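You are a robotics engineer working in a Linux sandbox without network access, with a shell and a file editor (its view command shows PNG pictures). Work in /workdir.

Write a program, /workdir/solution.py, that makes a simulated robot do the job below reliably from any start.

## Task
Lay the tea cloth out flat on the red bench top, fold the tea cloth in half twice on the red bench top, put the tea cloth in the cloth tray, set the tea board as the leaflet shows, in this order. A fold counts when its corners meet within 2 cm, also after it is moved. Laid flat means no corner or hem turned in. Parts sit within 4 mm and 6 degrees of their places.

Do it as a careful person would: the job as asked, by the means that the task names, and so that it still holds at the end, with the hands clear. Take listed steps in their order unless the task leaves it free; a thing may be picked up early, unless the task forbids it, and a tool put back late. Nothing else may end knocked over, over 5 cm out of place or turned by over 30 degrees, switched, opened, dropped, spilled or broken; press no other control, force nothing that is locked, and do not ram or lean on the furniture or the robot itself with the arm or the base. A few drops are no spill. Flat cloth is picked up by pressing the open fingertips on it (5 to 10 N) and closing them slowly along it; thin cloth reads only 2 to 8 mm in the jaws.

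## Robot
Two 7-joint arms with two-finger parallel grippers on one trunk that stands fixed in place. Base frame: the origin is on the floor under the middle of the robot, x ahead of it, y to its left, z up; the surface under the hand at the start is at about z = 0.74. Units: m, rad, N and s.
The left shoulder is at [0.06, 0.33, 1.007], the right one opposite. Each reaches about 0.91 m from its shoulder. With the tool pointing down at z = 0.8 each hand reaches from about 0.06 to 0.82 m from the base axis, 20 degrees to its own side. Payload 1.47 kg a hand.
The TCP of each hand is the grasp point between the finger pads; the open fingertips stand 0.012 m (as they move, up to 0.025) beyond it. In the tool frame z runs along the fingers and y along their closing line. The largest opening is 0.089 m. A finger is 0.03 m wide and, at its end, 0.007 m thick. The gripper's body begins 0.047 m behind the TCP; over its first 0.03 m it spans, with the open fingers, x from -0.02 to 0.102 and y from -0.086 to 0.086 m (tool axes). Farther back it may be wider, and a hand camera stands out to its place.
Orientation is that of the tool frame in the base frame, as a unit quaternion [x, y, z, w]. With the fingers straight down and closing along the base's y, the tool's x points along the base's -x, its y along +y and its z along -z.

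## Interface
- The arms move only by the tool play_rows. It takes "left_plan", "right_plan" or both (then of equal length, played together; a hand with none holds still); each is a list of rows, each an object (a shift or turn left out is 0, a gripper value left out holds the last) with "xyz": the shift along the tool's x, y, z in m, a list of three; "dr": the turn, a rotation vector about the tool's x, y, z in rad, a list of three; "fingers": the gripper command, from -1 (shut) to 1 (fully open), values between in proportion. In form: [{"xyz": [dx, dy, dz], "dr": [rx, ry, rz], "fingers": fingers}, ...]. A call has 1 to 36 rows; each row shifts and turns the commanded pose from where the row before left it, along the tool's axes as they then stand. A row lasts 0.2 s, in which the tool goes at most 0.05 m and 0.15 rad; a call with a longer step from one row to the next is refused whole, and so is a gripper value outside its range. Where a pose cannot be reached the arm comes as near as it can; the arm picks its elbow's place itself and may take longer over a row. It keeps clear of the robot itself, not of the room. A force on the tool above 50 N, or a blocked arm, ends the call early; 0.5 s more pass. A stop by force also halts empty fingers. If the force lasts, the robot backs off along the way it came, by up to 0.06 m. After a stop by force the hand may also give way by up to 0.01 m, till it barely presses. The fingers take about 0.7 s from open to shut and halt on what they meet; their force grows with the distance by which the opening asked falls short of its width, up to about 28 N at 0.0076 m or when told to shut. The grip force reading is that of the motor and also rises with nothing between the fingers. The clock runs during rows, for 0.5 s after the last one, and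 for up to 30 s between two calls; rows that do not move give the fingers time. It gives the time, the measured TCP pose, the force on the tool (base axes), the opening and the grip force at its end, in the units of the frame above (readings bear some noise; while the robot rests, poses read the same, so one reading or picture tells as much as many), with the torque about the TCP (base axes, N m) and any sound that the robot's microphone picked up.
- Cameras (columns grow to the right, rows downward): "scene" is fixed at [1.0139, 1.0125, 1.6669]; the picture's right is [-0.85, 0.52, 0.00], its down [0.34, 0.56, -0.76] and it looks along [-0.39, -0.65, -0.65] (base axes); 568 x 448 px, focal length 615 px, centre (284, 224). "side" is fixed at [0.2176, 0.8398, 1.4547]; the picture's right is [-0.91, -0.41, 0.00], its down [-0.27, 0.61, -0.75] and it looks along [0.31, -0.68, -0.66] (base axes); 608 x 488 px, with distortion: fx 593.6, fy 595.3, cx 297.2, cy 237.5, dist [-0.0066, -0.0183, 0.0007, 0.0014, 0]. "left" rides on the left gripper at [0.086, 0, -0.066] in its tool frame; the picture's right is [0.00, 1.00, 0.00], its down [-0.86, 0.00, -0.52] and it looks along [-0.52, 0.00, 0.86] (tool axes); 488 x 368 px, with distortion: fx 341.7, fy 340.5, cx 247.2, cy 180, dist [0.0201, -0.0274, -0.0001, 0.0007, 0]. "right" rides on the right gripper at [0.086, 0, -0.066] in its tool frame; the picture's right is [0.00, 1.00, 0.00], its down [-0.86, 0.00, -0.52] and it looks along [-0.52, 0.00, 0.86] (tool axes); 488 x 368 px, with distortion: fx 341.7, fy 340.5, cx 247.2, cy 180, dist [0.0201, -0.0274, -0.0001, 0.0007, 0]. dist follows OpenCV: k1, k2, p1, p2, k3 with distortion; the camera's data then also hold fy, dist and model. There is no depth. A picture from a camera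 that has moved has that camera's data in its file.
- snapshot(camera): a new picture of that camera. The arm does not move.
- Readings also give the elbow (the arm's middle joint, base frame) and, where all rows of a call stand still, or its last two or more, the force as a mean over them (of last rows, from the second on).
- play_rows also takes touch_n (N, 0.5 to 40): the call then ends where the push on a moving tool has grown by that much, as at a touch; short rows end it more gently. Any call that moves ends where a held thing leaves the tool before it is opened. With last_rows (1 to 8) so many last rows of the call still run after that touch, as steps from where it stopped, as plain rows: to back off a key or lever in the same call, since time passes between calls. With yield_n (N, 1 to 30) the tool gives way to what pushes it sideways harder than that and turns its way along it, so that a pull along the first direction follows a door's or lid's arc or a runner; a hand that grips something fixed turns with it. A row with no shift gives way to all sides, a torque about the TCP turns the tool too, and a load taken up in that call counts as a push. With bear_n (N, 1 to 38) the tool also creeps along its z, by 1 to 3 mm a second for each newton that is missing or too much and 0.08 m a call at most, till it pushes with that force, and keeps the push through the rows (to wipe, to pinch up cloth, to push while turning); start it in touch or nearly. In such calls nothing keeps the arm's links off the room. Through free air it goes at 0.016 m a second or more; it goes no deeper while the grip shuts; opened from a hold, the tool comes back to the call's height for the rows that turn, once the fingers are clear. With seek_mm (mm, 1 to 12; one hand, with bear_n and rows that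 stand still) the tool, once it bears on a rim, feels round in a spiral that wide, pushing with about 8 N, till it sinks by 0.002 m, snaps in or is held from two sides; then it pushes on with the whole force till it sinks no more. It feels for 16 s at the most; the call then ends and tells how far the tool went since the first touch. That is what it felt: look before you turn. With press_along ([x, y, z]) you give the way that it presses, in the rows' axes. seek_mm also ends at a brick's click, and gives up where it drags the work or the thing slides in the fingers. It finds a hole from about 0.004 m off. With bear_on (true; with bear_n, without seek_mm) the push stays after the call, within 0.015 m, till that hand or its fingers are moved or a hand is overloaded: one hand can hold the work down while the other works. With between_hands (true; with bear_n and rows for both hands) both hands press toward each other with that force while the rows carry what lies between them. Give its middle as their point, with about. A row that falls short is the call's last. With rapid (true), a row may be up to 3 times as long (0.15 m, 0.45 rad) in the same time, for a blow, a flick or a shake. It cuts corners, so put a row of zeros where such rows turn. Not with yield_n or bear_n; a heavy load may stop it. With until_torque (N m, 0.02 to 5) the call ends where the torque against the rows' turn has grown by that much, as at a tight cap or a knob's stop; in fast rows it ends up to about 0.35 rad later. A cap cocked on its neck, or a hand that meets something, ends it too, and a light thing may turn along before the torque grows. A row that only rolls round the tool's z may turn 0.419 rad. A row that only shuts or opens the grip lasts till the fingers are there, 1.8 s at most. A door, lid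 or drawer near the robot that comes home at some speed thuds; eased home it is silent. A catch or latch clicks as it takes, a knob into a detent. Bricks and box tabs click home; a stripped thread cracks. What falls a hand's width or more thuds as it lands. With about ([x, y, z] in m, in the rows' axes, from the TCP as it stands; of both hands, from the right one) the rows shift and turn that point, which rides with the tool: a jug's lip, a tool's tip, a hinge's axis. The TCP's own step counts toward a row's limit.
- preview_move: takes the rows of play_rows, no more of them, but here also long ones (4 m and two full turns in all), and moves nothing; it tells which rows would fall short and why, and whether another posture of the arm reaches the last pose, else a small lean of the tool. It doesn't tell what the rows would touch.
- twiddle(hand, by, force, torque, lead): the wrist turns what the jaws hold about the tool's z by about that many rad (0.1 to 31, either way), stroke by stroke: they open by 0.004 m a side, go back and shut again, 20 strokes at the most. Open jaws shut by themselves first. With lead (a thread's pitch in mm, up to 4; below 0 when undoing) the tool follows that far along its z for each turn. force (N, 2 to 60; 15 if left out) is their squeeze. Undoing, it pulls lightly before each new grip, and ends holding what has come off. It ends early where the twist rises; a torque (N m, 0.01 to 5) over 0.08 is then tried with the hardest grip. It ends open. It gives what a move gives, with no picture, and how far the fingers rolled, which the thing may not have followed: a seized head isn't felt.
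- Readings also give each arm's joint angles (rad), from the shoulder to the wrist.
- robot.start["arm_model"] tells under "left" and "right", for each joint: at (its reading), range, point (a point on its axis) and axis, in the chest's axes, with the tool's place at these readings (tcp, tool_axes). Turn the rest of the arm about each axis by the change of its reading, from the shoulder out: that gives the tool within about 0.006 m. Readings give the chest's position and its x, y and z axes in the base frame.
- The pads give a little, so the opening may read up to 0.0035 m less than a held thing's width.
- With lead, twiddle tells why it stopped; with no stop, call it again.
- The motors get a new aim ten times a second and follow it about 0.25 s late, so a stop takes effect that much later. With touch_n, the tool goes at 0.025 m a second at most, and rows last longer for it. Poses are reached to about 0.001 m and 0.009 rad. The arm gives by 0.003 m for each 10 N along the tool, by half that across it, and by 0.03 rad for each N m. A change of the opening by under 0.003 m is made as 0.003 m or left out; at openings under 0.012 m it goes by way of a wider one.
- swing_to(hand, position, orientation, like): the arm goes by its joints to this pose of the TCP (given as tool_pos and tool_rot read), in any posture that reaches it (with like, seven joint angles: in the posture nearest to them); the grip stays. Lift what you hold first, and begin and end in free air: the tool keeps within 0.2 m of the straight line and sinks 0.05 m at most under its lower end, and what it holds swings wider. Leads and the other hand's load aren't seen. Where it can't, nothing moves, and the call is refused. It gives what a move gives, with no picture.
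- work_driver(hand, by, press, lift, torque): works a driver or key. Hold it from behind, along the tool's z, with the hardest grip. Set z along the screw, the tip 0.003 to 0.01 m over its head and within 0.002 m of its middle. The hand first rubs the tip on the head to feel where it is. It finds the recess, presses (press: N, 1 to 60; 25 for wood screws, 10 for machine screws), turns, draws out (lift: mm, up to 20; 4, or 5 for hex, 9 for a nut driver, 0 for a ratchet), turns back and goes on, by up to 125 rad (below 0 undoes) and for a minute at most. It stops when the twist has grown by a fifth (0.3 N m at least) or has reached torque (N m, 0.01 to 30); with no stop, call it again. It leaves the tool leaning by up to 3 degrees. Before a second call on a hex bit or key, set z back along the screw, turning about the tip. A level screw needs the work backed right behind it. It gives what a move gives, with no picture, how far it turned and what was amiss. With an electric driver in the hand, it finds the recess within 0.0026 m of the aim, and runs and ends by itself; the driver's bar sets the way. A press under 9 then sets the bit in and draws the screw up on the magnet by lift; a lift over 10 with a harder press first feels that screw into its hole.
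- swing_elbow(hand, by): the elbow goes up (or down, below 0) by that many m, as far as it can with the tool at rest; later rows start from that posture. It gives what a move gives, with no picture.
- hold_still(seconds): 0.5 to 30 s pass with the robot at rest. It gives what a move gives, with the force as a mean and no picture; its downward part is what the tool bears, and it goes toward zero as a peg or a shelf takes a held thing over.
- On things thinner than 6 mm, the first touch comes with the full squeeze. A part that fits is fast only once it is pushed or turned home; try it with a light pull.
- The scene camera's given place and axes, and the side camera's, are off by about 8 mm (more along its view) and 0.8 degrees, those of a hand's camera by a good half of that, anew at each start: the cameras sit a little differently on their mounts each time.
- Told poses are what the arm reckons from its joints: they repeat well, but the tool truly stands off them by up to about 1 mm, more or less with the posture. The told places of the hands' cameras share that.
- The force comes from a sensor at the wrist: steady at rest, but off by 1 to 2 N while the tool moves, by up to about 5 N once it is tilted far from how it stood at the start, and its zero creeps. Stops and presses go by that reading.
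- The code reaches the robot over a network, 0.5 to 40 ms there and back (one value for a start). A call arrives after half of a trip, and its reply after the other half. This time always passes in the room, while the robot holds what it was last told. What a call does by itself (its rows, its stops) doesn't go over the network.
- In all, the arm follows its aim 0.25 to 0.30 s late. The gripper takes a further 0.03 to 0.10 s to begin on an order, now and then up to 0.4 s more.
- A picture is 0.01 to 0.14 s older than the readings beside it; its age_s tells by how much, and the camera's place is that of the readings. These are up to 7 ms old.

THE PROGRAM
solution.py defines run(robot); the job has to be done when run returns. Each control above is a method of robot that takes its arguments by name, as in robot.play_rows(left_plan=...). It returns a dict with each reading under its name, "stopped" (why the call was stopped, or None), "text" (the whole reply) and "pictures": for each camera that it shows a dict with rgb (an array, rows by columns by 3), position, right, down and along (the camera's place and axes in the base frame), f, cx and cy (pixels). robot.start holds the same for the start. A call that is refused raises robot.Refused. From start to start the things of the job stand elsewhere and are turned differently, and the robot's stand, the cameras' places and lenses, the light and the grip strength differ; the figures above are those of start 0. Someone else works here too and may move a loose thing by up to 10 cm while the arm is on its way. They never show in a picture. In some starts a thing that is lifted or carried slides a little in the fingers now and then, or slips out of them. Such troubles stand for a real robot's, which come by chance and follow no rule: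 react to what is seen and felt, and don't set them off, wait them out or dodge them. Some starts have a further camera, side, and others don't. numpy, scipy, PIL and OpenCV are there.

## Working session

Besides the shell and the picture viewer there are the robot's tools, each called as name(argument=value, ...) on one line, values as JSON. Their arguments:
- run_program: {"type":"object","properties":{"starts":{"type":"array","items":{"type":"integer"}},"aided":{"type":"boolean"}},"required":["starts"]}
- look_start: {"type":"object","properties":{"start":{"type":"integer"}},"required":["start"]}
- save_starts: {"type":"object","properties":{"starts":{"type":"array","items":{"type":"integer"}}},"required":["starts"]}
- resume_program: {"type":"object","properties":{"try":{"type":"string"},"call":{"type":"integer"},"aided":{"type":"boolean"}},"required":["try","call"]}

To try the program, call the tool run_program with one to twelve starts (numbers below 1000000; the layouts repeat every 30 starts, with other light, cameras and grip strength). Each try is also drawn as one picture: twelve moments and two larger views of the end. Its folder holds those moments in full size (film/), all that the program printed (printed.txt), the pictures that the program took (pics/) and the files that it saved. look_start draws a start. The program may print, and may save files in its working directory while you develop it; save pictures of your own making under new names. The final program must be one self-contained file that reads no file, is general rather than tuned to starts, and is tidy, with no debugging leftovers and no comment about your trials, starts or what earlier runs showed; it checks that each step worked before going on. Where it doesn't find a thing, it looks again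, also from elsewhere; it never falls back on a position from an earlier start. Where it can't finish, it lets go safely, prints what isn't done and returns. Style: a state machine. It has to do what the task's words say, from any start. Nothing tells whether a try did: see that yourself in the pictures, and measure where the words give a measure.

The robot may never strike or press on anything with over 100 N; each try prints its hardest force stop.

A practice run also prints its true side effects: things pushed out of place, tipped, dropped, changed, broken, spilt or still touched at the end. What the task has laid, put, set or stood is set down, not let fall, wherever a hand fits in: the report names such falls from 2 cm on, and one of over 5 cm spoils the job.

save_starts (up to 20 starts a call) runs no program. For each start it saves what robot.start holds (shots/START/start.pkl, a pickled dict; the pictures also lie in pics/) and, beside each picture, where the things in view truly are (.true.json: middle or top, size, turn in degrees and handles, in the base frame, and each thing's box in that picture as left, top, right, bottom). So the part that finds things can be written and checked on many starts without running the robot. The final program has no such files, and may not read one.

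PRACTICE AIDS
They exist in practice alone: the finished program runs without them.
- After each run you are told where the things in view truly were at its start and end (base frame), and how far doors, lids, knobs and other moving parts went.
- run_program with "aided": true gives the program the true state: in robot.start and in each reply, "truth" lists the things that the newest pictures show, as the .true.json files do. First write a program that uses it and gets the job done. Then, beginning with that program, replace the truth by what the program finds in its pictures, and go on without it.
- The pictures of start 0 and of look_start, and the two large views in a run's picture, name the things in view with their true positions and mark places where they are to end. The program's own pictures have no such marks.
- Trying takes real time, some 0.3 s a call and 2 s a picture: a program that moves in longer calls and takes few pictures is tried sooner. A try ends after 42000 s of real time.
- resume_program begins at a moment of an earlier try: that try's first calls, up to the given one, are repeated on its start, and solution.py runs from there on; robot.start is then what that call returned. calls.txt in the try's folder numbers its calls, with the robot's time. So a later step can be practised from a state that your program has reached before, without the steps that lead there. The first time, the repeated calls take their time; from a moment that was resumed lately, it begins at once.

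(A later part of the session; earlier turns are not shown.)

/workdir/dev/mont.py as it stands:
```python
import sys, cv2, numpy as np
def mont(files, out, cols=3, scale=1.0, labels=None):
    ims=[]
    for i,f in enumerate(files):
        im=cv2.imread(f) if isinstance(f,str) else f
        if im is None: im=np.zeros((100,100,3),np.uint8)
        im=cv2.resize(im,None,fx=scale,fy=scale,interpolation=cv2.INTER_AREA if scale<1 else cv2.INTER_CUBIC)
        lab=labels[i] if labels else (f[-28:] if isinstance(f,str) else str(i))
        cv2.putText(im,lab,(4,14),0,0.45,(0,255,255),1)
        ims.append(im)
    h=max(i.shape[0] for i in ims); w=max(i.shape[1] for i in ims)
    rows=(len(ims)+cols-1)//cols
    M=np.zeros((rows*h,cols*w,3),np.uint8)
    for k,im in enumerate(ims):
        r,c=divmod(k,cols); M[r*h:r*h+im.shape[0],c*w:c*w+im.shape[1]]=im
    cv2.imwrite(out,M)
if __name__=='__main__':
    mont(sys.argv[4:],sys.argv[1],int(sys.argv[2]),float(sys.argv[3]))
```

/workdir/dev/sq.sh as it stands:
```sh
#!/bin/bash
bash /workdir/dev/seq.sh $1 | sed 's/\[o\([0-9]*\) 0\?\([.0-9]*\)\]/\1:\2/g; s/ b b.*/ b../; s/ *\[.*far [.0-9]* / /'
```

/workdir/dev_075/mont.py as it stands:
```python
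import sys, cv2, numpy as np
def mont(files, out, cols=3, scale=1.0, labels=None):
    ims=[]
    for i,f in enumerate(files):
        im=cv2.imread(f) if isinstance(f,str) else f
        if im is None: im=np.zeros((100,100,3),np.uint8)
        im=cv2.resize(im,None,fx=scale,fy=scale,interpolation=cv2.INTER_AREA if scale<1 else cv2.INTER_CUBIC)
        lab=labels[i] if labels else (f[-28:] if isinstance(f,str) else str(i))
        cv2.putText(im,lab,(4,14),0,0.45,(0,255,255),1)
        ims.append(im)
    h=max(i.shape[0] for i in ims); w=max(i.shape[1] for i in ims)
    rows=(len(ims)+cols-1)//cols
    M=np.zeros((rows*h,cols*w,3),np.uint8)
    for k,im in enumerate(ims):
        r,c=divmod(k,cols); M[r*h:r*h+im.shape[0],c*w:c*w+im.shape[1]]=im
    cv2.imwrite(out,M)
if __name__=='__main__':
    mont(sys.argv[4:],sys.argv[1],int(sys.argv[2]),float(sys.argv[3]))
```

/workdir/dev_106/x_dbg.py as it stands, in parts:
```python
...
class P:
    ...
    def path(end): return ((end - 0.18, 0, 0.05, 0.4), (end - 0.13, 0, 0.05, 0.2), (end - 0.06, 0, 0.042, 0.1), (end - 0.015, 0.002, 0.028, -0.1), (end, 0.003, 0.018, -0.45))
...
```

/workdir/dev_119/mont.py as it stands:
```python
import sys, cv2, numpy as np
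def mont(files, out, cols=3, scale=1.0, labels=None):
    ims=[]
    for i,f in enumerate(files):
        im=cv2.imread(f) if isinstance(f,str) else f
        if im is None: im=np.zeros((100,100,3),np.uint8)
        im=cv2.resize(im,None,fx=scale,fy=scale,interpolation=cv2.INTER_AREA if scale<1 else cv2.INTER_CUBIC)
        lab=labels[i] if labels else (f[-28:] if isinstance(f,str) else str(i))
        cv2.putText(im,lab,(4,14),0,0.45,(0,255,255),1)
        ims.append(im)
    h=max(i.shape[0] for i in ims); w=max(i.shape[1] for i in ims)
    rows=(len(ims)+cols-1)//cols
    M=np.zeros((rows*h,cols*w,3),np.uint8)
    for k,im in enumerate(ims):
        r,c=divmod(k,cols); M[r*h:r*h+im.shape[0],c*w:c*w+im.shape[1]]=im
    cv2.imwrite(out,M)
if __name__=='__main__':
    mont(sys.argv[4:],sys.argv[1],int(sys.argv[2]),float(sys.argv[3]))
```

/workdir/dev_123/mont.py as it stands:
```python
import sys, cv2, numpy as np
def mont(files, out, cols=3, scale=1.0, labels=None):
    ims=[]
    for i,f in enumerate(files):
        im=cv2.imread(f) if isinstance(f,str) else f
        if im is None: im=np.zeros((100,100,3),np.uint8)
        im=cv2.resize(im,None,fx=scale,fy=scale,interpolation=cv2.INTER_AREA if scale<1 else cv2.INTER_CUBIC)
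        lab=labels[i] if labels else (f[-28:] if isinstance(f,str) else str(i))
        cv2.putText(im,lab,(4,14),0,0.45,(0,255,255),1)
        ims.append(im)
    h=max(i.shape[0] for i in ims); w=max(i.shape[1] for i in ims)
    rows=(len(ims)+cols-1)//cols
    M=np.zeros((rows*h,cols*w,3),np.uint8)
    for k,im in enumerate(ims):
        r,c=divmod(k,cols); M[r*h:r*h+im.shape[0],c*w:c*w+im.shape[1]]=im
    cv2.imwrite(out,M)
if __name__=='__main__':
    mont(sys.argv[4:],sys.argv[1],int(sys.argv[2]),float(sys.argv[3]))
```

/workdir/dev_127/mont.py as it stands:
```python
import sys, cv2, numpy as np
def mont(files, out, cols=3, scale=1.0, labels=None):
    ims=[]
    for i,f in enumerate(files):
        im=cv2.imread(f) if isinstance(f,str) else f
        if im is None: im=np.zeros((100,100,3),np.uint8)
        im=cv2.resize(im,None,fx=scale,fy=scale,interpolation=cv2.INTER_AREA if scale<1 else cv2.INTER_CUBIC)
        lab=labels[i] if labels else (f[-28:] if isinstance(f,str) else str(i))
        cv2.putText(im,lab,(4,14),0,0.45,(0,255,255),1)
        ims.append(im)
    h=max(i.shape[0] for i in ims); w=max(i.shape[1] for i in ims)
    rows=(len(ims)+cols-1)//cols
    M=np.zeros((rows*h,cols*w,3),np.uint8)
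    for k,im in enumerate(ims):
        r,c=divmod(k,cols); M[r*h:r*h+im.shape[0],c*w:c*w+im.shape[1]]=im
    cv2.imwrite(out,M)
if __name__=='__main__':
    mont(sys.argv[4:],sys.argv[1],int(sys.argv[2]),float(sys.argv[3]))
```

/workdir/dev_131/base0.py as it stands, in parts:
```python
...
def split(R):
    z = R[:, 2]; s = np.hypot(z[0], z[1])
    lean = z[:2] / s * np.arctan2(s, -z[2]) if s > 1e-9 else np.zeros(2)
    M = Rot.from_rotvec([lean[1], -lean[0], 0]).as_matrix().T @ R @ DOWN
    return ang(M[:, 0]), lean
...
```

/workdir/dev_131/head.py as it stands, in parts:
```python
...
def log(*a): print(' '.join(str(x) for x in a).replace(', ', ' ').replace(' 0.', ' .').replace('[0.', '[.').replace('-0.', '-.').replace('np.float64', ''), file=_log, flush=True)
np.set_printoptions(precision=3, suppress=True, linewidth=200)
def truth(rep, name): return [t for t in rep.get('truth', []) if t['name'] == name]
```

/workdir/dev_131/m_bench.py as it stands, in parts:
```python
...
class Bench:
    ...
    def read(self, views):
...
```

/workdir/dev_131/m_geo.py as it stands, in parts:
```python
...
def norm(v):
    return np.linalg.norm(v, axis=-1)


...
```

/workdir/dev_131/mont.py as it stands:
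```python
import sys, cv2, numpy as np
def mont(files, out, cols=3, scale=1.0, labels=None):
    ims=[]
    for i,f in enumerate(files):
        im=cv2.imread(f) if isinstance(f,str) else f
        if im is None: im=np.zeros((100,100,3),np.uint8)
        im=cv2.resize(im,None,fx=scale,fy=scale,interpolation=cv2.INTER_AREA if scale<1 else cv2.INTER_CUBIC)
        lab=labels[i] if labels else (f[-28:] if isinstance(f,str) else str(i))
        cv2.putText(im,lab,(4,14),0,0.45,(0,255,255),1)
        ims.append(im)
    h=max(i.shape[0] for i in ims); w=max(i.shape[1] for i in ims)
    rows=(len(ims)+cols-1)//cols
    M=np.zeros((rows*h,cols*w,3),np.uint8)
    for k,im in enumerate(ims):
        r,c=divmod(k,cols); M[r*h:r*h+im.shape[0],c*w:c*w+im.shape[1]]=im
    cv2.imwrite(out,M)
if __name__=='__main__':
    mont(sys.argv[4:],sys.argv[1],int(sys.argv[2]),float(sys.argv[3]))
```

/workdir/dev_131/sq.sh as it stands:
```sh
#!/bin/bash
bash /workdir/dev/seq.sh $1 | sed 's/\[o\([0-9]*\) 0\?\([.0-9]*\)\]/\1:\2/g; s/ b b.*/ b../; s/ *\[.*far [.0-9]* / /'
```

View /workdir/view/a.png

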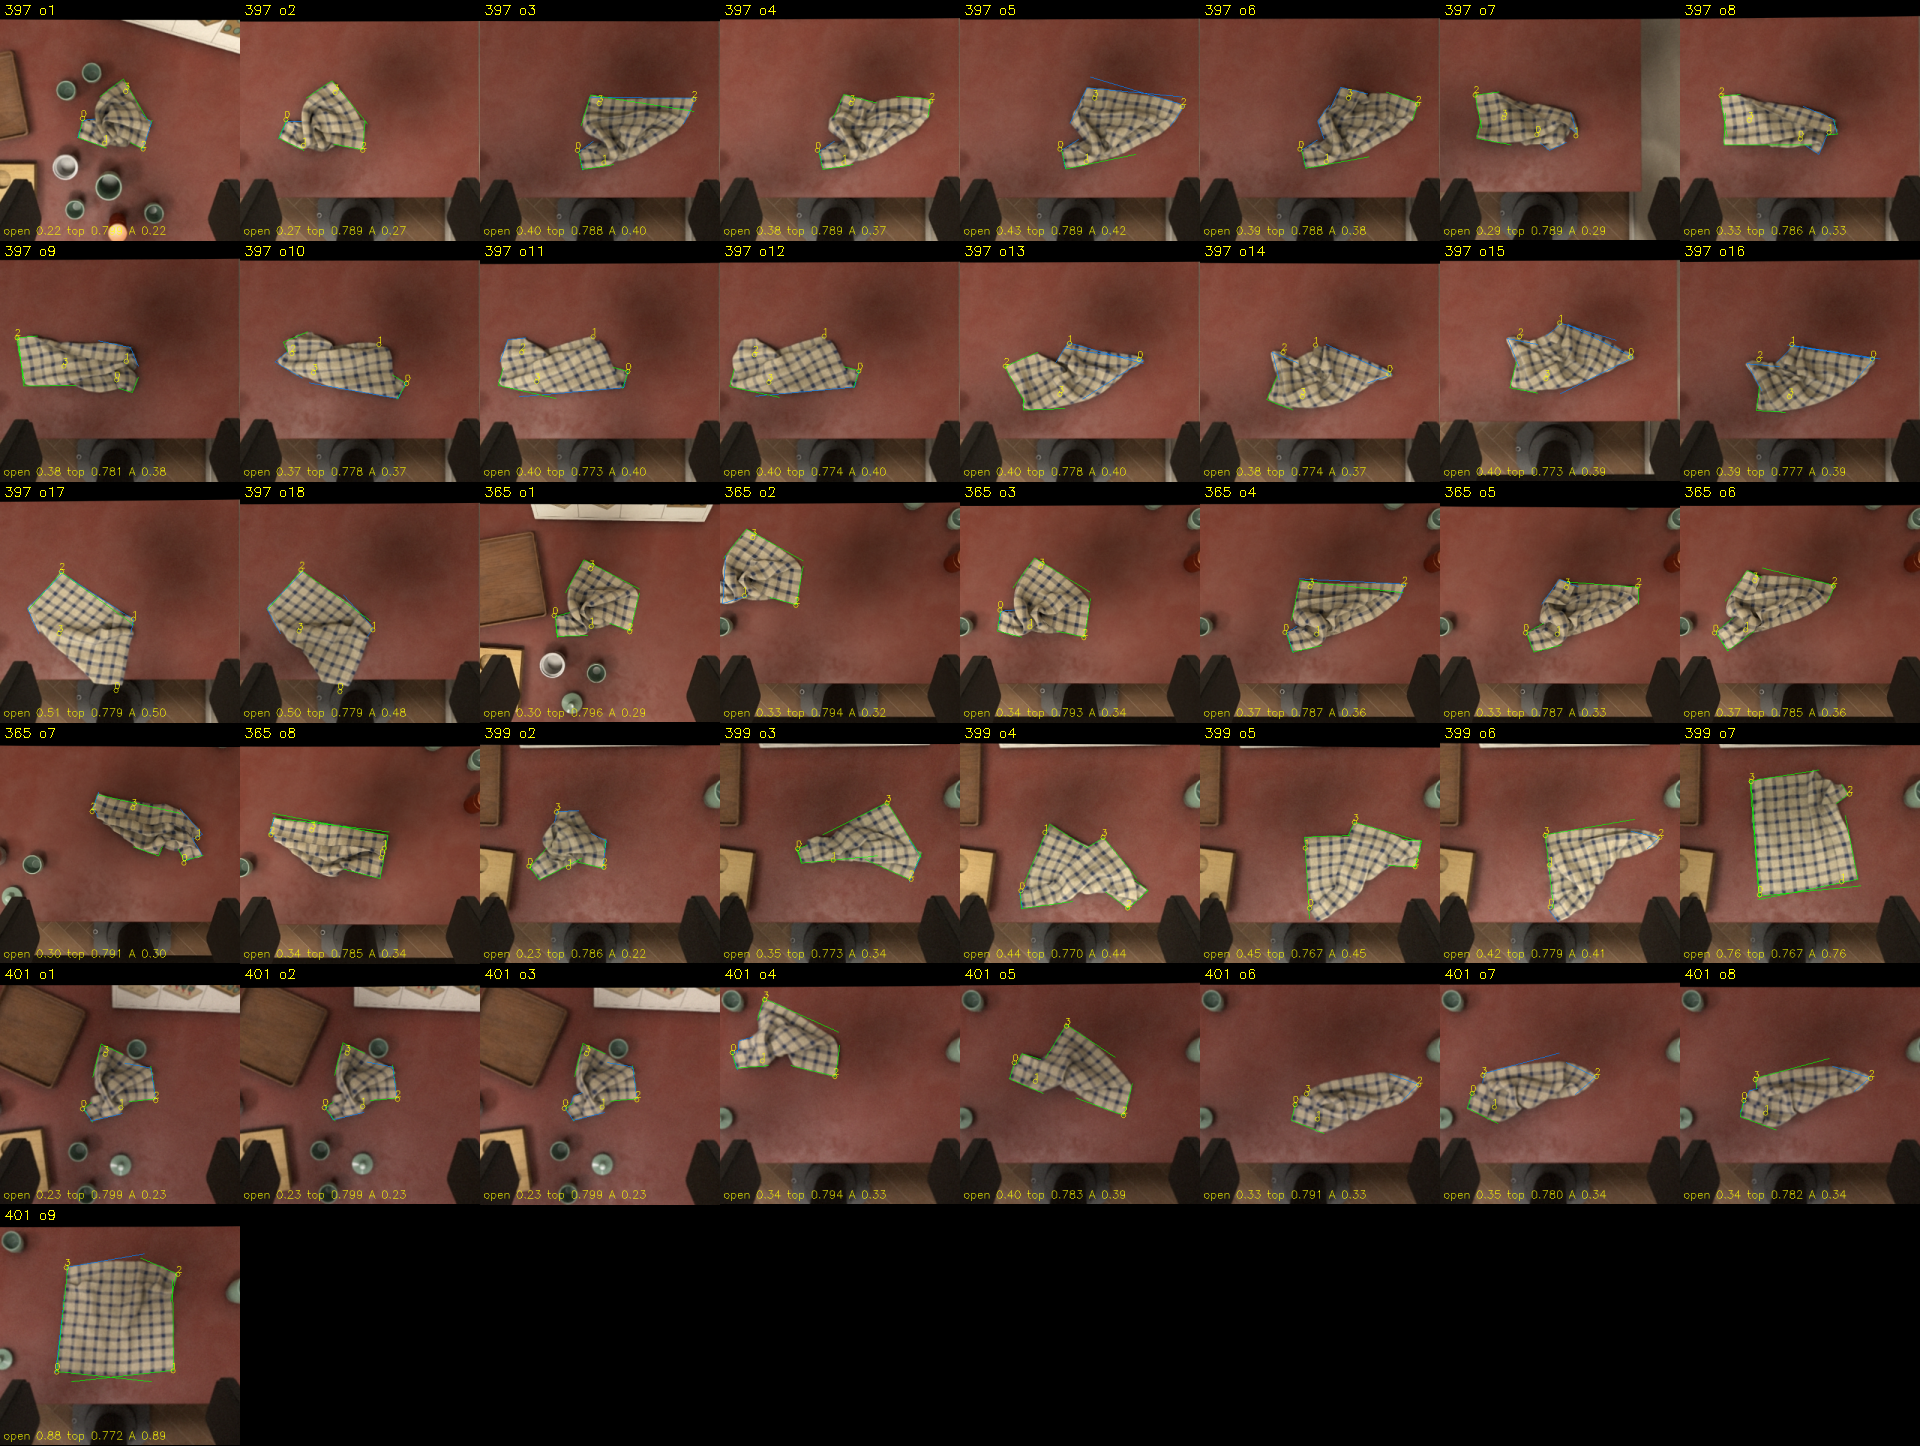

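```bash
cd /workdir; sed -n 80,100p runs/131_start397/log.txt | cut -c1-200; sed -n '258,292p' runs/131_start397/calls.txt | cut -c1-200; ls runs/131_start397/film | head -30
```

```text
> judge call 254 t 488.6 wall 574
  o6 sides [117 309 174 266] area .381 cuts [20 24 54 31] dent 60 true (0.39 array([176  73 271 174]) array([315 170]))
tucks [(19 -3.1 207) (55 -2.8 244) (49 -2.6 247) (26 -2.4 210) (19 -1.8 79) (28 -.4 45) (69 -.1 157) (36 .9 173) (55 1.0 134) (20 1.8 102)]
hems []
hems []
> draw_hem call 258 t 497.8 wall 580
pairs 1 [['2/19' '3/44'] ['2/19' '3/27'] ['1/39' '3/48'] ['1/39' '1/37']]
draw cost .08
   pressed | l [ .573 -.127  .747] w0.0136 | r [ .554 -.237  .747] w0.0145 stopped in row 12 (r
   drawn | l [ .549 -.06   .744] w0.0131 | r [ .55  -.245  .743] w0.014 
TROUBLE a move was stopped: stopped in row 3 (right hand): the force on the tool passed its limit at 60 N (the readings are from after the stop); the commanded pose is now the measured one [ .528 -.03
TROUBLE in let_go a move was stopped: stopped in row 6 (right hand): the force on the tool passed its limit at 53 N (the readings are from after the stop); the commanded pose is now the measured one
> judge call 290 t 548.7 wall 645
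  o7 sides [218  86 255 127] area .286 cuts [20 22 16 -2] dent 15 true (0.29 array([ 93 101 272  93]) array([183 186]))
> slide_heap call 294 t 559.1 wall 652
slide [.009 .082] .08238204633631442
   pressed | l [.508 .04  .743] w0.0297 stopped in row 12 (l
   drawn | l [.518 .12  .743] w0.0299 
> judge call 302 t 578.2 wall 673
  o8 sides [250  88 290 128] area .332 cuts [20 20 20  1] dent 15 true (0.33 array([136  84 288  94]) array([226 205]))
tucks [(13 -1.3 33) (22 -.5 232) (159 -.2 257) (18 .2 117) (50 1.6 50) (57 3.1 236) (36 -2.3 142)]
258 497.8 s play_rows
259 503.3 s play_rows
260 504.3 s hold_still
261 507.0 s play_rows
262 508.0 s hold_still
263 510.9 s play_rows
264 513.2 s play_rows
265 515.2 s play_rows
266 517.3 s play_rows
267 518.5 s play_rows
268 519.5 s play_rows
269 521.0 s play_rows
270 522.7 s play_rows
271 523.5 s play_rows
272 525.1 s play_rows
273 526.2 s play_rows
274 528.0 s play_rows
275 529.1 s play_rows
276 530.9 s play_rows
277 532.0 s play_rows
278 533.7 s play_rows
279 534.9 s play_rows
280 536.6 s play_rows
281 539.5 s swing_to
282 541.2 s swing_to
283 541.9 s swing_to
284 542.7 s swing_to
285 543.6 s play_rows
286 544.5 s play_rows
287 545.3 s play_rows
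288 546.6 s play_rows
289 547.4 s play_rows
290 548.7 s play_rows
291 553.2 s play_rows
292 554.2 s hold_still
00_0s.png
01_43s.png
02_71s.png
03_115s.png
04_169s.png
05_224s.png
06_314s.png
07_392s.png
08_540s.png
09_745s.png
10_828s.png
11_965s.png
```

```bash
cd /workdir; ls runs/131_start365/film runs/131_start397/pics | head -70 | tr '\n' ' '; python3 - <<'E'
import sys; sys.path.insert(0,'/workdir/dev')
from mont import mont
import glob
F=['runs/131_start397/film/08_540s.png']+sorted(glob.glob('runs/131_start365/film/*'))[7:10]
mont(F,'view/a.png',2,1.0,F)
E
```

```text
runs/131_start365/film: 00_0s.png 01_42s.png 02_82s.png 03_107s.png 04_160s.png 05_230s.png 06_318s.png 07_443s.png 08_612s.png 09_720s.png 10_846s.png 11_982s.png  runs/131_start397/pics: 000_left.json 000_left.png 000_right.json 000_right.png 000_scene.json 000_scene.png 000_side.json 000_side.png 006_left.json 006_left.png 008_right.json 008_right.png 012_left.json 012_left.png 014_right.json 014_right.png 018_left.json 018_left.png 020_right.json 020_right.png 023_left.json 023_left.png 026_right.json 026_right.png 029_left.json 029_left.png 031_right.json 031_right.png 035_left.json 035_left.png 037_right.json 037_right.png 042_left.json 042_left.png 046_left.json 046_left.png 049_left.json 049_left.png 053_left.json 053_left.png 057_left.json 057_left.png 060_left.json 060_left.png 065_left.json 065_left.png 086_left.json 086_left.png 108_left.json 108_left.png 128_left.json 128_left.png 148_left.json 148_left.png 170_left.json 
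```

View /workdir/view/a.png

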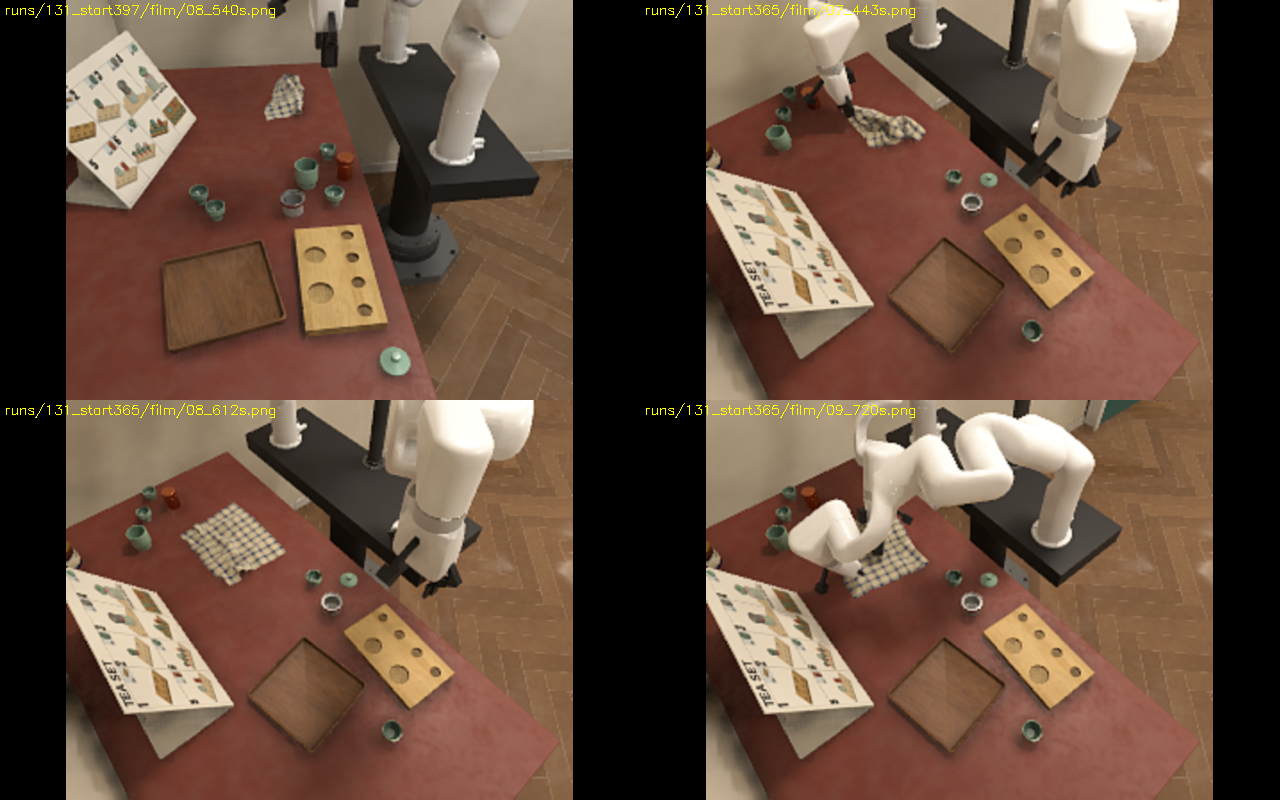

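```bash
cd /workdir; dev/sq.sh 128; grep -h "   held | l" runs/131_*/log.txt | sed 's/\[[^]]*\]//g' | tr '\n' ';'; echo; grep -h "   held | l" runs/128_*/log.txt | sed 's/\[[^]]*\]//g' | tr '\n' ';'; python3 - <<'E'
import glob,re,numpy as np
for f in sorted(glob.glob('/workdir/runs/1[23][0-9]_*/log.txt')):
    L=open(f).read().split('\n'); out=[]
    for i,l in enumerate(L):
        if l.startswith('draw cost') and i+2<len(L) and 'drawn' in L[i+2]:
            P=[np.array([[float(x) for x in m.split()] for m in re.findall(r'\[([^]]*)\]',L[i+k])]) for k in (1,2)]
            out.append('%.0f>%.0f'%tuple(1000*np.linalg.norm(p[0]-p[1]) for p in P))
    if out and int(f.split('/')[-2][:3])>=128: print(f.split('/')[-2],*out)
E
```

```text
347 wall 619  cccc !(grip on the) survey cc 1:.25 sl 2:.27 D 3:.37 A 4:.84 S 5:.93 S 6:.98 S 7:1.0 fold@313
348 wall 535  ccccccc 1:.24 sl 2:.25 D 3:.4 A 4:.88 S 5:.92 S 6:.94 t
352 wall 536  cccccccc 1:.24 sl 2:.32 D 3:.43 A 4:.87 S 5:.94 S 6:.99 fold@274
365 wall 856  ccccccccc 1:.3 sl 2:.32 sl 3:.33 D 4:.41 A !(move was stopped:) 5:.36 D 6:.38 D 7:.54 sl 8:.54 A 9:.86 S 10:.87 A 11:.85 S
374 wall 407  ccccccc 1:.22 sl 2:.24 D 3:.37 A 4:.75 t
377 wall 487  ccc !(grip on the) survey ccc 1:.25 sl 2:.27 D 3:.4 A 4:.86 S 5:.99 fold@257
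378 wall 444  c !(grip on the) survey cccccc 1:.24 sl 2:.27 D 3:.39 A 4:.74 t
384 wall 367  ccccc 1:.25 sl 2:.27 D 3:.39 A 4:.61 t
386 wall 607  ccc !(grip on the) survey ccccccc 1:.19 sl 2:.24 D 3:.37 A 4:.91 S 5:.98 S 6:.99 fold@349
390 wall 723  cccccc 1:.29 sl 2:.31 D 3:.4 A 4:.85 S 5:.89 S 6:.92 S 7:.94 A 8:.86 S 9:.92 t
393 wall 588  cccc !(grip on the) survey cccccc 1:.21 sl 2:.24 D 3:.31 D 4:.38 A 5:.74 t
397 wall 702  cccc !(move was stopped:) survey cccc shift_heap survey cc 2:.27 sl 3:.28 D 4:.4 A 5:.88 S 6:.87 t
   held | l  w0.003 | r  w0.003 ;   held | l  w0.0 | r  w0.0032 ;   held | l  w0.0036 | r  w0.0036 ;   held | l  w0.0023 | r  w0.0108 ;   held | l  w0.0024 | r  w0.0024 ;   held | l  w0.0032 | r  w0.0029 ;   held | l  w0.0028 | r  w0.0028 ;   held | l  w0.0024 | r  w0.0024 ;   held | l  w0.0036 | r  w0.0108 ;   held | l  w0.0 | r  w0.0023 ;   held | l  w0.0039 ;   held | l  w0.0108 | r  w0.0108 ;   held | l  w0.0036 | r  w0.0027 ;   held | l  w0.0036 | r  w0.0033 ;   held | l  w0.0024 | r  w0.0024 ;   held | l  w0.0109 | r  w0.0032 ;   held | l  w0.0031 | r  w0.0031 ;
   held | l  w0.0029 | r  w0.0044 ;   held | l  w0.0022 | r  w0.003 ;   held | l  w0.0032 | r  w0.0029 ;   held | l  w0.0029 | r  w0.0108 ;   held | l  w0.0029 | r  w0.0036 ;   held | l  w0.0033 | r  w0.0024 ;   held | l  w0.0032 | r  w0.0032 ;   held | l  w0.0032 | r  w0.0029 ;   held | l  w0.0092 | r  w0.0023 ;   held | l  w0.002 | r  w0.0023 ;   held | l  w0.0027 | r  w0.0111 ;   held | l  w0.0032 | r  w0.0035 ;   held | l  w0.0032 | r  w0.0028 ;   held | l  w0.0023 | r  w0.0028 ;128_start347 116>196
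128_start348 94>193
128_start352 159>201
128_start365 137>195 103>197 134>206
128_start374 76>191
128_start377 112>196
128_start378 107>196
128_start384 109>199
128_start386 94>198
128_start390 120>197
128_start393 116>201 62>196
128_start397 91>201
131_start348 94>201
131_start365 138>199 135>162
131_start374 76>203
131_start378 98>204
131_start384 105>202
131_start390 134>200
131_start393 118>205 71>201
131_start397 83>197 192>210 112>185 152>207 237>235 233>229 53>163 93>200 115>206 77>197 117>209 203>210
131_start398 117>206
131_start399 107>208 213>212 88>202
131_start400 126>202
131_start401 126>206 175>205 200>209
```

```bash
cd /workdir; python3 - <<'E'
import glob,re
rows=[]
for f in sorted(glob.glob('/workdir/runs/1[12][0-9]_*/log.txt')):
    L=open(f).read().split('\n'); st=''
    for i,l in enumerate(L):
        if l.startswith('> '): st=l.split()[1]
        if l.startswith('notch'):
            m=re.search(r'max2d (\d+) max3d (\d+)',L[i-1]); o=[x for x in L[i-3:i] if 'sides' in x]
            rows.append((st,float(l.split()[1])*1000,m.groups() if m else None,f.split('/')[-2],re.sub(r' true.*| area \S+','',o[-1]) if o else ''))
for r in sorted(rows,key=lambda r:(r[0],r[1])): print(*r)
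E
grep -n "TROUBLE" -B6 runs/128_start397/log.txt | cut -c1-220
```

```text
fold 4.0 ('8', '9') 124_start385   o13 sides [146 147 146 145] cuts [4 2 3 4] dent 1
fold 6.0 ('15', '16') 123_start361   o18 sides [153 146 145 145] cuts [5 2 3 2] dent 2
fold 6.0 ('6', '8') 124_start388   o13 sides [146 147 145 144] cuts [3 2 2 5] dent 2
fold 8.0 ('17', '20') 123_start346   o13 sides [148 146 145 150] cuts [1 1 2 5] dent 1
fold 8.0 ('10', '12') 123_start371   o22 sides [152 151 146 147] cuts [3 2 0 9] dent 2
fold 8.0 ('22', '23') 124_start384   o31 sides [156 150 147 145] cuts [5 1 3 1] dent 1
fold 8.0 ('5', '6') 124_start387   o13 sides [145 145 146 144] cuts [8 2 4 1] dent 2
fold 8.0 ('6', '6') 124_start389   o11 sides [148 149 145 144] cuts [5 2 0 6] dent 1
fold 8.0 ('15', '19') 124_start397   o60 sides [146 146 147 144] cuts [5 3 3 2] dent 1
fold 10.0 ('13', '20') 123_start352   o23 sides [147 145 145 147] cuts [ 1  3 -1  7] dent 1
fold 10.0 ('9', '10') 124_start386   o12 sides [146 146 146 147] cuts [2 2 1 7] dent 2
fold 12.0 ('9', '10') 122_start343   o19 sides [147 145 144 149] cuts [3 3 4 9] dent 2
fold 12.0 ('10', '11') 124_start397   o16 sides [147 147 147 147] cuts [2 5 4 5] dent 1
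fold 13.0 ('14', '15') 123_start365   o26 sides [146 144 146 151] cuts [3 2 3 5] dent 2
fold 14.0 ('10', '11') 123_start350   o13 sides [147 146 143 150] cuts [3 0 2 8] dent 2
fold 15.0 ('16', '17') 123_start349   o25 sides [151 146 145 146] cuts [10  4  2  4] dent 2
fold 16.0 ('16', '17') 123_start351   o13 sides [153 147 146 146] cuts [10  3  3  1] dent 2
fold 16.0 ('15', '15') 123_start353   o14 sides [147 145 147 150] cuts [3 2 4 7] dent 2
fold 18.0 ('20', '22') 124_start378   o24 sides [147 148 145 146] cuts [6 3 4 2] dent 1
fold 19.0 ('15', '15') 124_start377   o20 sides [152 148 148 149] cuts [ 2  5  2 10] dent 1
fold 19.0 ('22', '32') 124_start390   o60 sides [149 152 142 146] cuts [4 1 3 7] dent 1
fold 26.0 ('23', '24') 123_start348   o38 sides [154 147 147 149] cuts [2 2 2 9] dent 1
judge_tray 3.0 ('5', '5') 124_start387   o15 sides [145 150 149 147] cuts [5 3 2 1] dent 1
judge_tray 5.0 ('9', '10') 124_start385   o15 sides [148 148 149 147] cuts [3 3 1 2] dent 1
judge_tray 6.0 ('11', '13') 123_start361   o20 sides [147 150 143 143] cuts [3 2 2 3] dent 2
judge_tray 6.0 ('13', '14') 123_start365   o28 sides [147 152 150 143] cuts [6 7 2 3] dent 2
judge_tray 6.0 None 124_start386   o14 sides [145 150 147 148] cuts [5 4 3 2] dent 1
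judge_tray 7.0 None 123_start352   o25 sides [145 151 145 143] cuts [3 3 3 2] dent 2
judge_tray 7.0 None 124_start389   o13 sides [145 154 148 147] cuts [7 3 1 0] dent 2
judge_tray 8.0 None 123_start351   o15 sides [148 150 147 148] cuts [4 3 3 2] dent 2
judge_tray 8.0 ('10', '12') 123_start371   o24 sides [151 156 144 149] cuts [4 3 0 8] dent 3
judge_tray 9.0 ('9', '10') 123_start350   o15 sides [144 151 148 147] cuts [5 2 3 2] dent 2
judge_tray 9.0 ('29', '31') 124_start384   o33 sides [139 148 160 146] cuts [1 3 4 0] dent 3
judge_tray 9.0 ('8', '10') 124_start388   o15 sides [146 150 146 145] cuts [6 4 3 3] dent 2
judge_tray 10.0 None 123_start346   o15 sides [149 151 146 147] cuts [5 3 2 2] dent 2
judge_tray 10.0 ('23', '32') 124_start390   o62 sides [148 149 154 148] cuts [6 8 5 2] dent 3
judge_tray 13.0 ('13', '13') 123_start353   o16 sides [148 149 147 148] cuts [5 3 3 3] dent 1
judge_tray 13.0 ('12', '12') 124_start377   o22 sides [149 157 145 149] cuts [7 3 1 3] dent 2
judge_tray 15.0 None 123_start349   o27 sides [148 150 146 146] cuts [8 3 4 3] dent 3
judge_tray 15.0 ('11', '13') 124_start397   o21 sides [147 150 150 146] cuts [4 7 2 3] dent 2
judge_tray 20.0 None 121_start343   o3 sides [145 144 147 148] cuts [ 6  2  4 -1] dent 4
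judge_tray 21.0 None 124_start397   o20 sides [147 151 150 145] cuts [3 6 2 4] dent 2
judge_tray 23.0 None 121_start343   o4 sides [149 130 144 152] cuts [ 9 -2 11  1] dent 10
judge_tray 24.0 None 124_start378   o26 sides [157 159 141 144] cuts [15  2  2  7] dent 5
judge_tray 24.0 ('21', '25') 124_start378   o27 sides [157 159 140 144] cuts [15  2  1 10] dent 5
judge_tray 25.0 None 121_start343   o2 sides [151 155 147 145] cuts [10  0  2 -3] dent 5
judge_tray 34.0 ('30', '31') 120_start343   o1 sides [157 153 144 145] cuts [16  0  3 -3] dent 11
judge_tray 34.0 ('30', '31') 122_start343   o1 sides [157 153 144 144] cuts [16  0  4 -3] dent 11
judge_tray 35.0 None 121_start343   o1 sides [157 154 145 144] cuts [17  0  4 -4] dent 12
16-   carry 33 top .062 w .058 lean 0 gap .010 [.517 .4   .87  3.294] [.52  .52  .798 3.533]
17-   hover [ .6 -.8]
18-> clear call 104 t 162.9 wall 126
19-relay cup left [ .625 -.006] [.42 .5 ]
20-   carry 39 top .061 w .0428 lean 0 gap .010 [.437 .384 .852 3.127] [.42  .5   .781 3.383]
21-   CARRY FAILED .0416 [ .436  .476  .82  -2.953  .027 -.036] 186.7
22:TROUBLE a move was stopped: stopped in row 8 (left hand): the force on the tool passed its limit at 56 N (the readings are from after the stop); the commanded pose is now the measured one [.435 .475 .87 ] [ .489 -.369
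```

```bash
cd /workdir; cat dev/m_parts.py
```

```text
# The place of a part on the board: its recess, the level of its foot, and that of the rim it passes.
Seat = namedtuple("Seat", "kind recess base rim")
SEATS = (Seat(POT, 0, 0.012, BOARD_TOP), Seat(STRAINER, 0, 0.0375, 0.074), Seat(LID, 0, 0.07, 0.0825),
         Seat(CADDY, 1, 0.012, BOARD_TOP), *(Seat(CUP, recess, 0.012, BOARD_TOP) for recess in (2, 3, 4, 5)))
LEANS = (0, 0.15, -0.15, 0.3, -0.3, 0.45, -0.45, 0.6)


def grip_pose(kind, at, base, yaw, lean):
    """The pose that holds an upright part. The hand leans about its closing line, away from the camera's side."""
    height = base + kind.grip + tip_length(kind.width) * np.cos(lean) + 0.013 * abs(np.sin(lean)) * (kind.height - kind.grip < 0.015)
    pose = np.r_[above(at, height), yaw, -lean * heading(yaw)]
    pose[:2] -= np.clip(height - base - kind.height + 0.004, 0, None) * np.tan(lean) * -heading(yaw)
    return pose


def in_reach(hand, pose):
    return 0.18 < wrist_distance(hand, pose) < 0.636 and abs(twist(hand, pose, pose[3])) < 2.45


class Parts:
    """Moves the parts of the tea set."""

    def __init__(self, arms, bench):
        self.arms, self.bench = arms, bench

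    def best_pose(self, hand, poses, width, skip):
        """The cost and the pose of the best of those poses that are in reach and have room."""
        other = {OTHER[hand]: self.arms.rest[OTHER[hand]]}
        poses = [pose for pose in poses if in_reach(hand, pose) and arm_gap({hand: pose, **other}) > 0.03]
        if not poses:
            return np.inf, None
        gaps = self.bench.gaps(poses, width, skip)
        strain = np.array([abs(twist(hand, pose, pose[3])) for pose in poses])
        costs = np.where(gaps > 0.001, 100 * np.maximum(0.018 - gaps, 0) + 0.05 * strain + np.maximum(strain - 2, 0), np.inf)
        return costs.min(), poses[np.argmin(costs)]

    def holding(self, hand, part, at, base, lean, play):
        """The best pose to hold a part at a place, with the jaws wider than it by some play."""
        poses = [grip_pose(part.kind, at, base, easy_yaw(hand, at) + turn, lean) for turn in np.linspace(-2.4, 2.4, 25)]
        return self.best_pose(hand, poses, part.kind.width + play, [part])

    def plan(self, hand, part, at, base, play):
        """The cost, lean and both end poses of a carry."""
        best = (np.inf, 0, None, None)
        for lean in LEANS:
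            if 2 * abs(lean) < best[0]:
                (first, start), (second, end) = (self.holding(hand, part, *place, lean, room)
                                                 for place, room in (((part.at, part.base), 0.02), ((at, base), play)))
                best = min(best, (first + second + 2 * abs(lean), lean, start, end), key=lambda option: option[0])
        return best

    def route(self, hand, end, shape, margin, floor, skip=(), lean=None):
        """The lowest short way to a pose that clears all things. With a lean, it keeps a part upright."""
        start = self.arms.pose(hand)
        ends = np.array([start, end])
        ends[:, 3] = [twist(hand, pose, pose[3]) for pose in ends]
        middle, length = ends[:, :2].mean(0), norm(ends[1, :2] - ends[0, :2])
        side = across(unit(ends[1, :2] - ends[0, :2]))
        share = np.linspace(0, 1, 4 + int(length / 0.015))[:, None]
        best = (np.inf, None)
        for bow in sorted(np.arange(-0.3, 0.31, 0.03), key=abs):
            for skew in (1, 0.5, 2):
                poses = ends[0] + share * (ends[1] - ends[0])
                poses[:, :2] += bow * side * np.sin(PI * share ** skew)
                cost = norm(np.diff(poses[:, :2], axis=0)).sum()
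                if cost >= best[0] or abs(bow) > length:
                    continue
                poses[:, 3] += [easy_yaw(hand, pose) for pose in poses]
                if lean is not None:
                    poses[:, 4:] = [-lean * heading(yaw) for yaw in poses[:, 3]]
                    poses[:, 2] = floor
                centres = placed(poses, shape)
                distances, heights = self.bench.surroundings(centres, skip)
                room = shape[:, 3:] + margin * (heights < 0.125)
                over = (shape[:, 3:] + max(margin, 0.01)) * np.sqrt(np.maximum(1 - (distances.clip(0) / room) ** 2, 0))
                lifts = np.where(distances < room, BENCH_Z + heights + over - centres[..., 2:], 0)
                lifts = ndimage.maximum_filter1d(lifts.max((1, 2)).clip(0), 3)
                poses[:, 2] += lifts
                cost += 15 * lifts.max() + 15 * lifts.mean() + 5 * np.maximum(0.33 - reach(hand, poses), 0).mean()
                cost += 2 * np.mean(self.bench.inset(poses) < 0.03) * (lean is not None)
                if cost < best[0] and all(in_reach(hand, pose) for pose in poses[1:-1:2]):
                    best = (cost, poses)
        if best[1] is None:
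            raise Trouble("the %s hand has no free way" % hand)
        return best[1]

    def retire(self, hand):
        arms = self.arms
        if norm(arms.pose(hand)[:3] - arms.rest[hand][:3]) > 0.03:
            arms.move({hand: [*self.route(hand, arms.rest[hand], hand_shape(OPEN), 0.02, 0)[2:-1:2], arms.rest[hand]]})
        arms.park([hand])

    def travel(self, hand, pose, width):
        """Takes an empty hand to a pose, with the other one out of the way."""
        self.retire(OTHER[hand])
        self.arms.move({hand: [*self.route(hand, pose, hand_shape(OPEN), 0.02, 0)[2:-1:2], pose]}, width=width)

    def inspect(self, hand, at, base, yaw):
        """Looks at a place from near by. Returns the parts that show."""
        options = [(abs(turn) + 10 * (distance - 0.2), view_pose(above(at, base + 0.04), distance, yaw + turn, 0.35, hand))
                   for distance in (0.2, 0.26, 0.34) for turn in np.arange(-2.4, 2.5, 0.6)]
        for _, pose in sorted(options, key=lambda option: option[0]):
            if in_reach(hand, pose) and self.bench.gaps([pose], OPEN)[0] > 0.03:
                self.travel(hand, pose, OPEN)
                return find_parts(self.arms.view(hand), base)
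        raise Trouble("the %s hand cannot look at a part" % hand)

    def locate(self, hand, part, yaw):
        """Finds the place of a part anew from near by, if need be from several sides."""
        for turn in (0, 1.2, -1.2, 0):
            seen = [other.at for other in self.inspect(hand, part.at, part.base, yaw + turn)
                    if other.kind is part.kind and norm(other.at - part.at) < 0.03]
            if seen:
                moved, part.at = norm(seen[0] - part.at), seen[0]
                if moved < 0.015:
                    return
        raise Trouble("the %s is not where it was" % part.kind.name)

    def take(self, hand, part, at, base, play):
        """Takes a part for a carry. Returns the lean and the pose at the carry's end."""
        arms, kind = self.arms, part.kind
        if arms.askew(hand):
            self.retire(hand)
        start = self.plan(hand, part, at, base, play)[2]
        self.locate(hand, part, easy_yaw(hand, part.at) if start is None else start[3])
        _, lean, start, end = self.plan(hand, part, at, base, play)
        if start is None:
            raise Trouble("the %s cannot be taken" % kind.name)
        dbg(part_error, arms, part, "seen lean %.2f twists %.1f %.1f" % (lean, twist(hand, start, start[3]), twist(hand, end, end[3])))
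        over = start + [0, 0, kind.height - kind.grip + 0.015, 0, 0, 0]
        self.travel(hand, over + [0, 0, 0.04, 0, 0, 0], kind.width + 0.02)
        if arms.move({hand: [over, start]}, step=0.005, touch_n=6):
            arms.shift([hand], [0, 0, 0.07], rapid=False)
            raise Trouble("the hand met something over the " + kind.name)
        arms.grip([hand], 0)
        if abs(arms.width(hand) - kind.width + 0.001) > 0.005:
            dbg(log, "width", arms.width(hand))
            self.let_go(hand, kind.width + 0.02)
            raise Trouble("the grip on the %s is not right" % kind.name)
        return lean, end

    def let_go(self, hand, width):
        self.arms.grip([hand], width)
        self.arms.shift([hand], [0, 0, 0.05], step=0.025, rapid=False)

    def carry(self, hand, part, lean, end, rim, skip=()):
        """Carries a part low over the bench till it hangs over the rim of its place."""
        arms, kind = self.arms, part.kind
        start = arms.pose(hand)
        shape = hand_shape(kind.width)
        bottom = above(part.at, part.base + 0.004) - start[:3] + np.c_[(kind.radius - 0.004) * FAN[::4], np.zeros(8)]
        shape = np.vstack([shape, np.c_[bottom @ rotation(start), np.full(8, 0.004)]])
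        floor = start[2] - part.base + 0.01
        margin = np.clip(self.bench.gaps([start, end], kind.width, [part, *skip]).min() - 0.004, 0.002, 0.01)
        poses = self.route(hand, end, shape, margin, floor, [part, *skip], lean)
        hover = np.r_[end[:2], floor + rim - 0.002, end[3:]]
        poses[-1, 2] = max(poses[-1, 2], hover[2])
        dbg(log, "   carry", len(poses), "top %.3f" % (poses[:, 2].max() - floor), "w", arms.width(hand), "lean", lean, "gap %.3f" % margin, poses[np.argmax(poses[:, 2])][:4], end[:4])
        arms.move({hand: [*poses, hover]}, step=0.02)

    def lower(self, hand, pose):
        """Lowers a part till it bears on something. Returns how far above the pose that is."""
        arms = self.arms
        for _ in range(2):
            arms.move({hand: np.r_[pose[:2], arms.pose(hand)[2] - 0.001, pose[3:]]}, step=0.005, touch_n=4)
        dbg(log, "   hover", (arms.pose(hand) - pose)[:2] * 1000)
        arms.move({hand: pose - [0, 0, 0.025, 0, 0, 0]}, step=0.003, touch_n=4)
        return arms.pose(hand)[2] - pose[2]

    @contextmanager
    def holding_on(self, hand, kind):
        """Lets go of a part after a carry; if that went wrong, it is first lowered where it hangs."""
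        try:
            yield
        except Trouble:
            dbg(log, "   CARRY FAILED", self.arms.width(hand), self.arms.pose(hand), self.arms.last["time"])
            if self.arms.width(hand) > kind.width - 0.008:
                self.arms.shift([hand], [0, 0, BENCH_Z + 0.02 - self.arms.pose(hand)[2]], step=0.004, touch_n=4)
            raise
        finally:
            self.let_go(hand, kind.width + 0.009)

    def relay(self, hand, part, at):
        """Stands a part at another place of the bench."""
        lean, end = self.take(hand, part, at, 0.0, 0.02)
        with self.holding_on(hand, part.kind):
            self.carry(hand, part, lean, end, 0.0)
            self.lower(hand, end)
        part.at, part.base = at, 0.0

    def seat(self, part, seat):
        """Sets a part into its place on the board, or else stands it back where it was."""
        arms, bench = self.arms, self.bench
        at = bench.place_of(seat)
        lean, end = self.take("left", part, at, seat.base, 0.008)
        start = arms.pose("left")
        with self.holding_on("left", part.kind):
            self.carry("left", part, lean, end, seat.rim)
            short = self.lower("left", end)
            dbg(log, "   SEAT", part.kind.name, "dz %.4f" % short, (arms.pose("left")[:2] - end[:2]) * 1000)
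            if short > 0.002:
                arms.play({"left": [{}] * 3}, bear_n=8, seek_mm=4, press_along=(rotation(end).T @ [0, 0, -1]).tolist())
                short = arms.pose("left")[2] - end[2]
                dbg(log, "   SEEK dz %.4f" % short, (arms.pose("left")[:2] - end[:2]) * 1000)
            if short > 0.002:
                arms.shift(["left"], [0, 0, seat.rim + 0.008 - seat.base], step=0.01)
                self.carry("left", Part(part.kind, at, seat.rim + 0.008), lean, start, 0.0, [part])
                self.lower("left", start)
        if not -0.007 < short <= 0.002:
            raise Trouble("the %s does not go into its place" % part.kind.name)
        part.at, part.base = at, seat.base
        bench.loose.remove(part)
        bench.seated[seat] = part

    def review_board(self):
        """Looks where the board is, whether the parts on it are in their places, and whether others stand on it."""
        bench = self.bench
        self.travel("left", bench.board_pose(0.36), OPEN)
        view = self.arms.view("left")
        bench.take_board(fit_board([view], bench.board, self.arms.mounts["left"], False)[0])
        dbg(save_board, self, view)
        for recess in {seat.recess for seat in bench.seated}:
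            seat = max((seat for seat in bench.seated if seat.recess == recess), key=lambda seat: seat.base)
            at = bench.place_of(seat)
            looks = chain([find_parts(view, seat.base)], (self.inspect("left", at, seat.base, easy_yaw("left", at) + turn) for turn in (0, 1.5, -1.5)))
            if not any(part.kind is seat.kind and norm(part.at - at) < 0.005 for parts in looks for part in parts):
                print("the %s is not in its place" % seat.kind.name)
                dbg(log, "NOT IN PLACE", seat.kind.name, seat.recess)
                del bench.seated[seat]
        return view

    def strays(self, view, seat):
        """The parts for a seat that stand on the board without having been set there."""
        bench = self.bench
        parts = [part for part in find_parts(view, seat.base) if norm(part.at - bench.place_of(seat)) < 0.008]
        parts += [part for part in find_parts(view, BOARD_TOP) if bench.board.distance(part.at) < 0
                  and all(norm(part.at - other.at) > 0.025 for other in parts + list(bench.seated.values()))]
        return [part for part in parts if part.kind is seat.kind]

    def move_aside(self, part, cost):
        """Stands a part at the free place with the least cost, by the hand that does it best, if one can."""
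        bench = self.bench
        places = MAP.points()[::4, ::4].reshape(-1, 2)
        places = places[bench.inset(places) > 0.05]
        distances, heights = bench.surroundings(places, [part])
        room = (distances - np.where(heights > 0.066, 0.05, 0)).min(-1)
        costs = np.where(room > 0.05, cost(places) + 5 * np.maximum(0.07 - room, 0), np.inf)
        best = (np.inf, None, None)
        for hand in HANDS:
            if any(np.isfinite(self.holding(hand, part, part.at, part.base, lean, 0.02)[0]) for lean in LEANS):
                own = np.where(abs(reach(hand, places) - 0.485) < 0.215, costs, np.inf)
                for index in np.argsort(own)[:120:8]:
                    if own[index] < best[0]:
                        effort = self.plan(hand, part, places[index], 0.0, 0.02)[0] + 20 * max(0.3 - reach(hand, part.at), 0)
                        best = min(best, (own[index] + effort, hand, places[index]), key=lambda option: option[0])
                        if np.isfinite(effort):
                            break
        if best[1] is None:
            return False
        dbg(log, "relay", part.kind.name, best[1], part.at, best[2])
        self.relay(best[1], part, best[2])
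        return True

    def bring_near(self, part, seat):
        """Stands a part elsewhere on the bench if it is on the board, where it may be tilted, or if the left
        hand cannot take it to its place. Returns whether it did."""
        if (not part.base and 0.28 < reach("left", part.at) < 0.7
                and np.isfinite(self.plan("left", part, self.bench.place_of(seat), seat.base, 0.008)[0])):
            return False
        if not self.move_aside(part, lambda places: norm(places - part.at) + 10 * np.maximum(abs(reach("left", places) - 0.48) - 0.14, 0)
                               + 10 * np.maximum(self.arms.rest["right"][1] + 0.33 - places[:, 1], 0) + (norm(places - part.at) < 0.05)):
            raise Trouble("the %s is out of reach" % part.kind.name)
        return True
```

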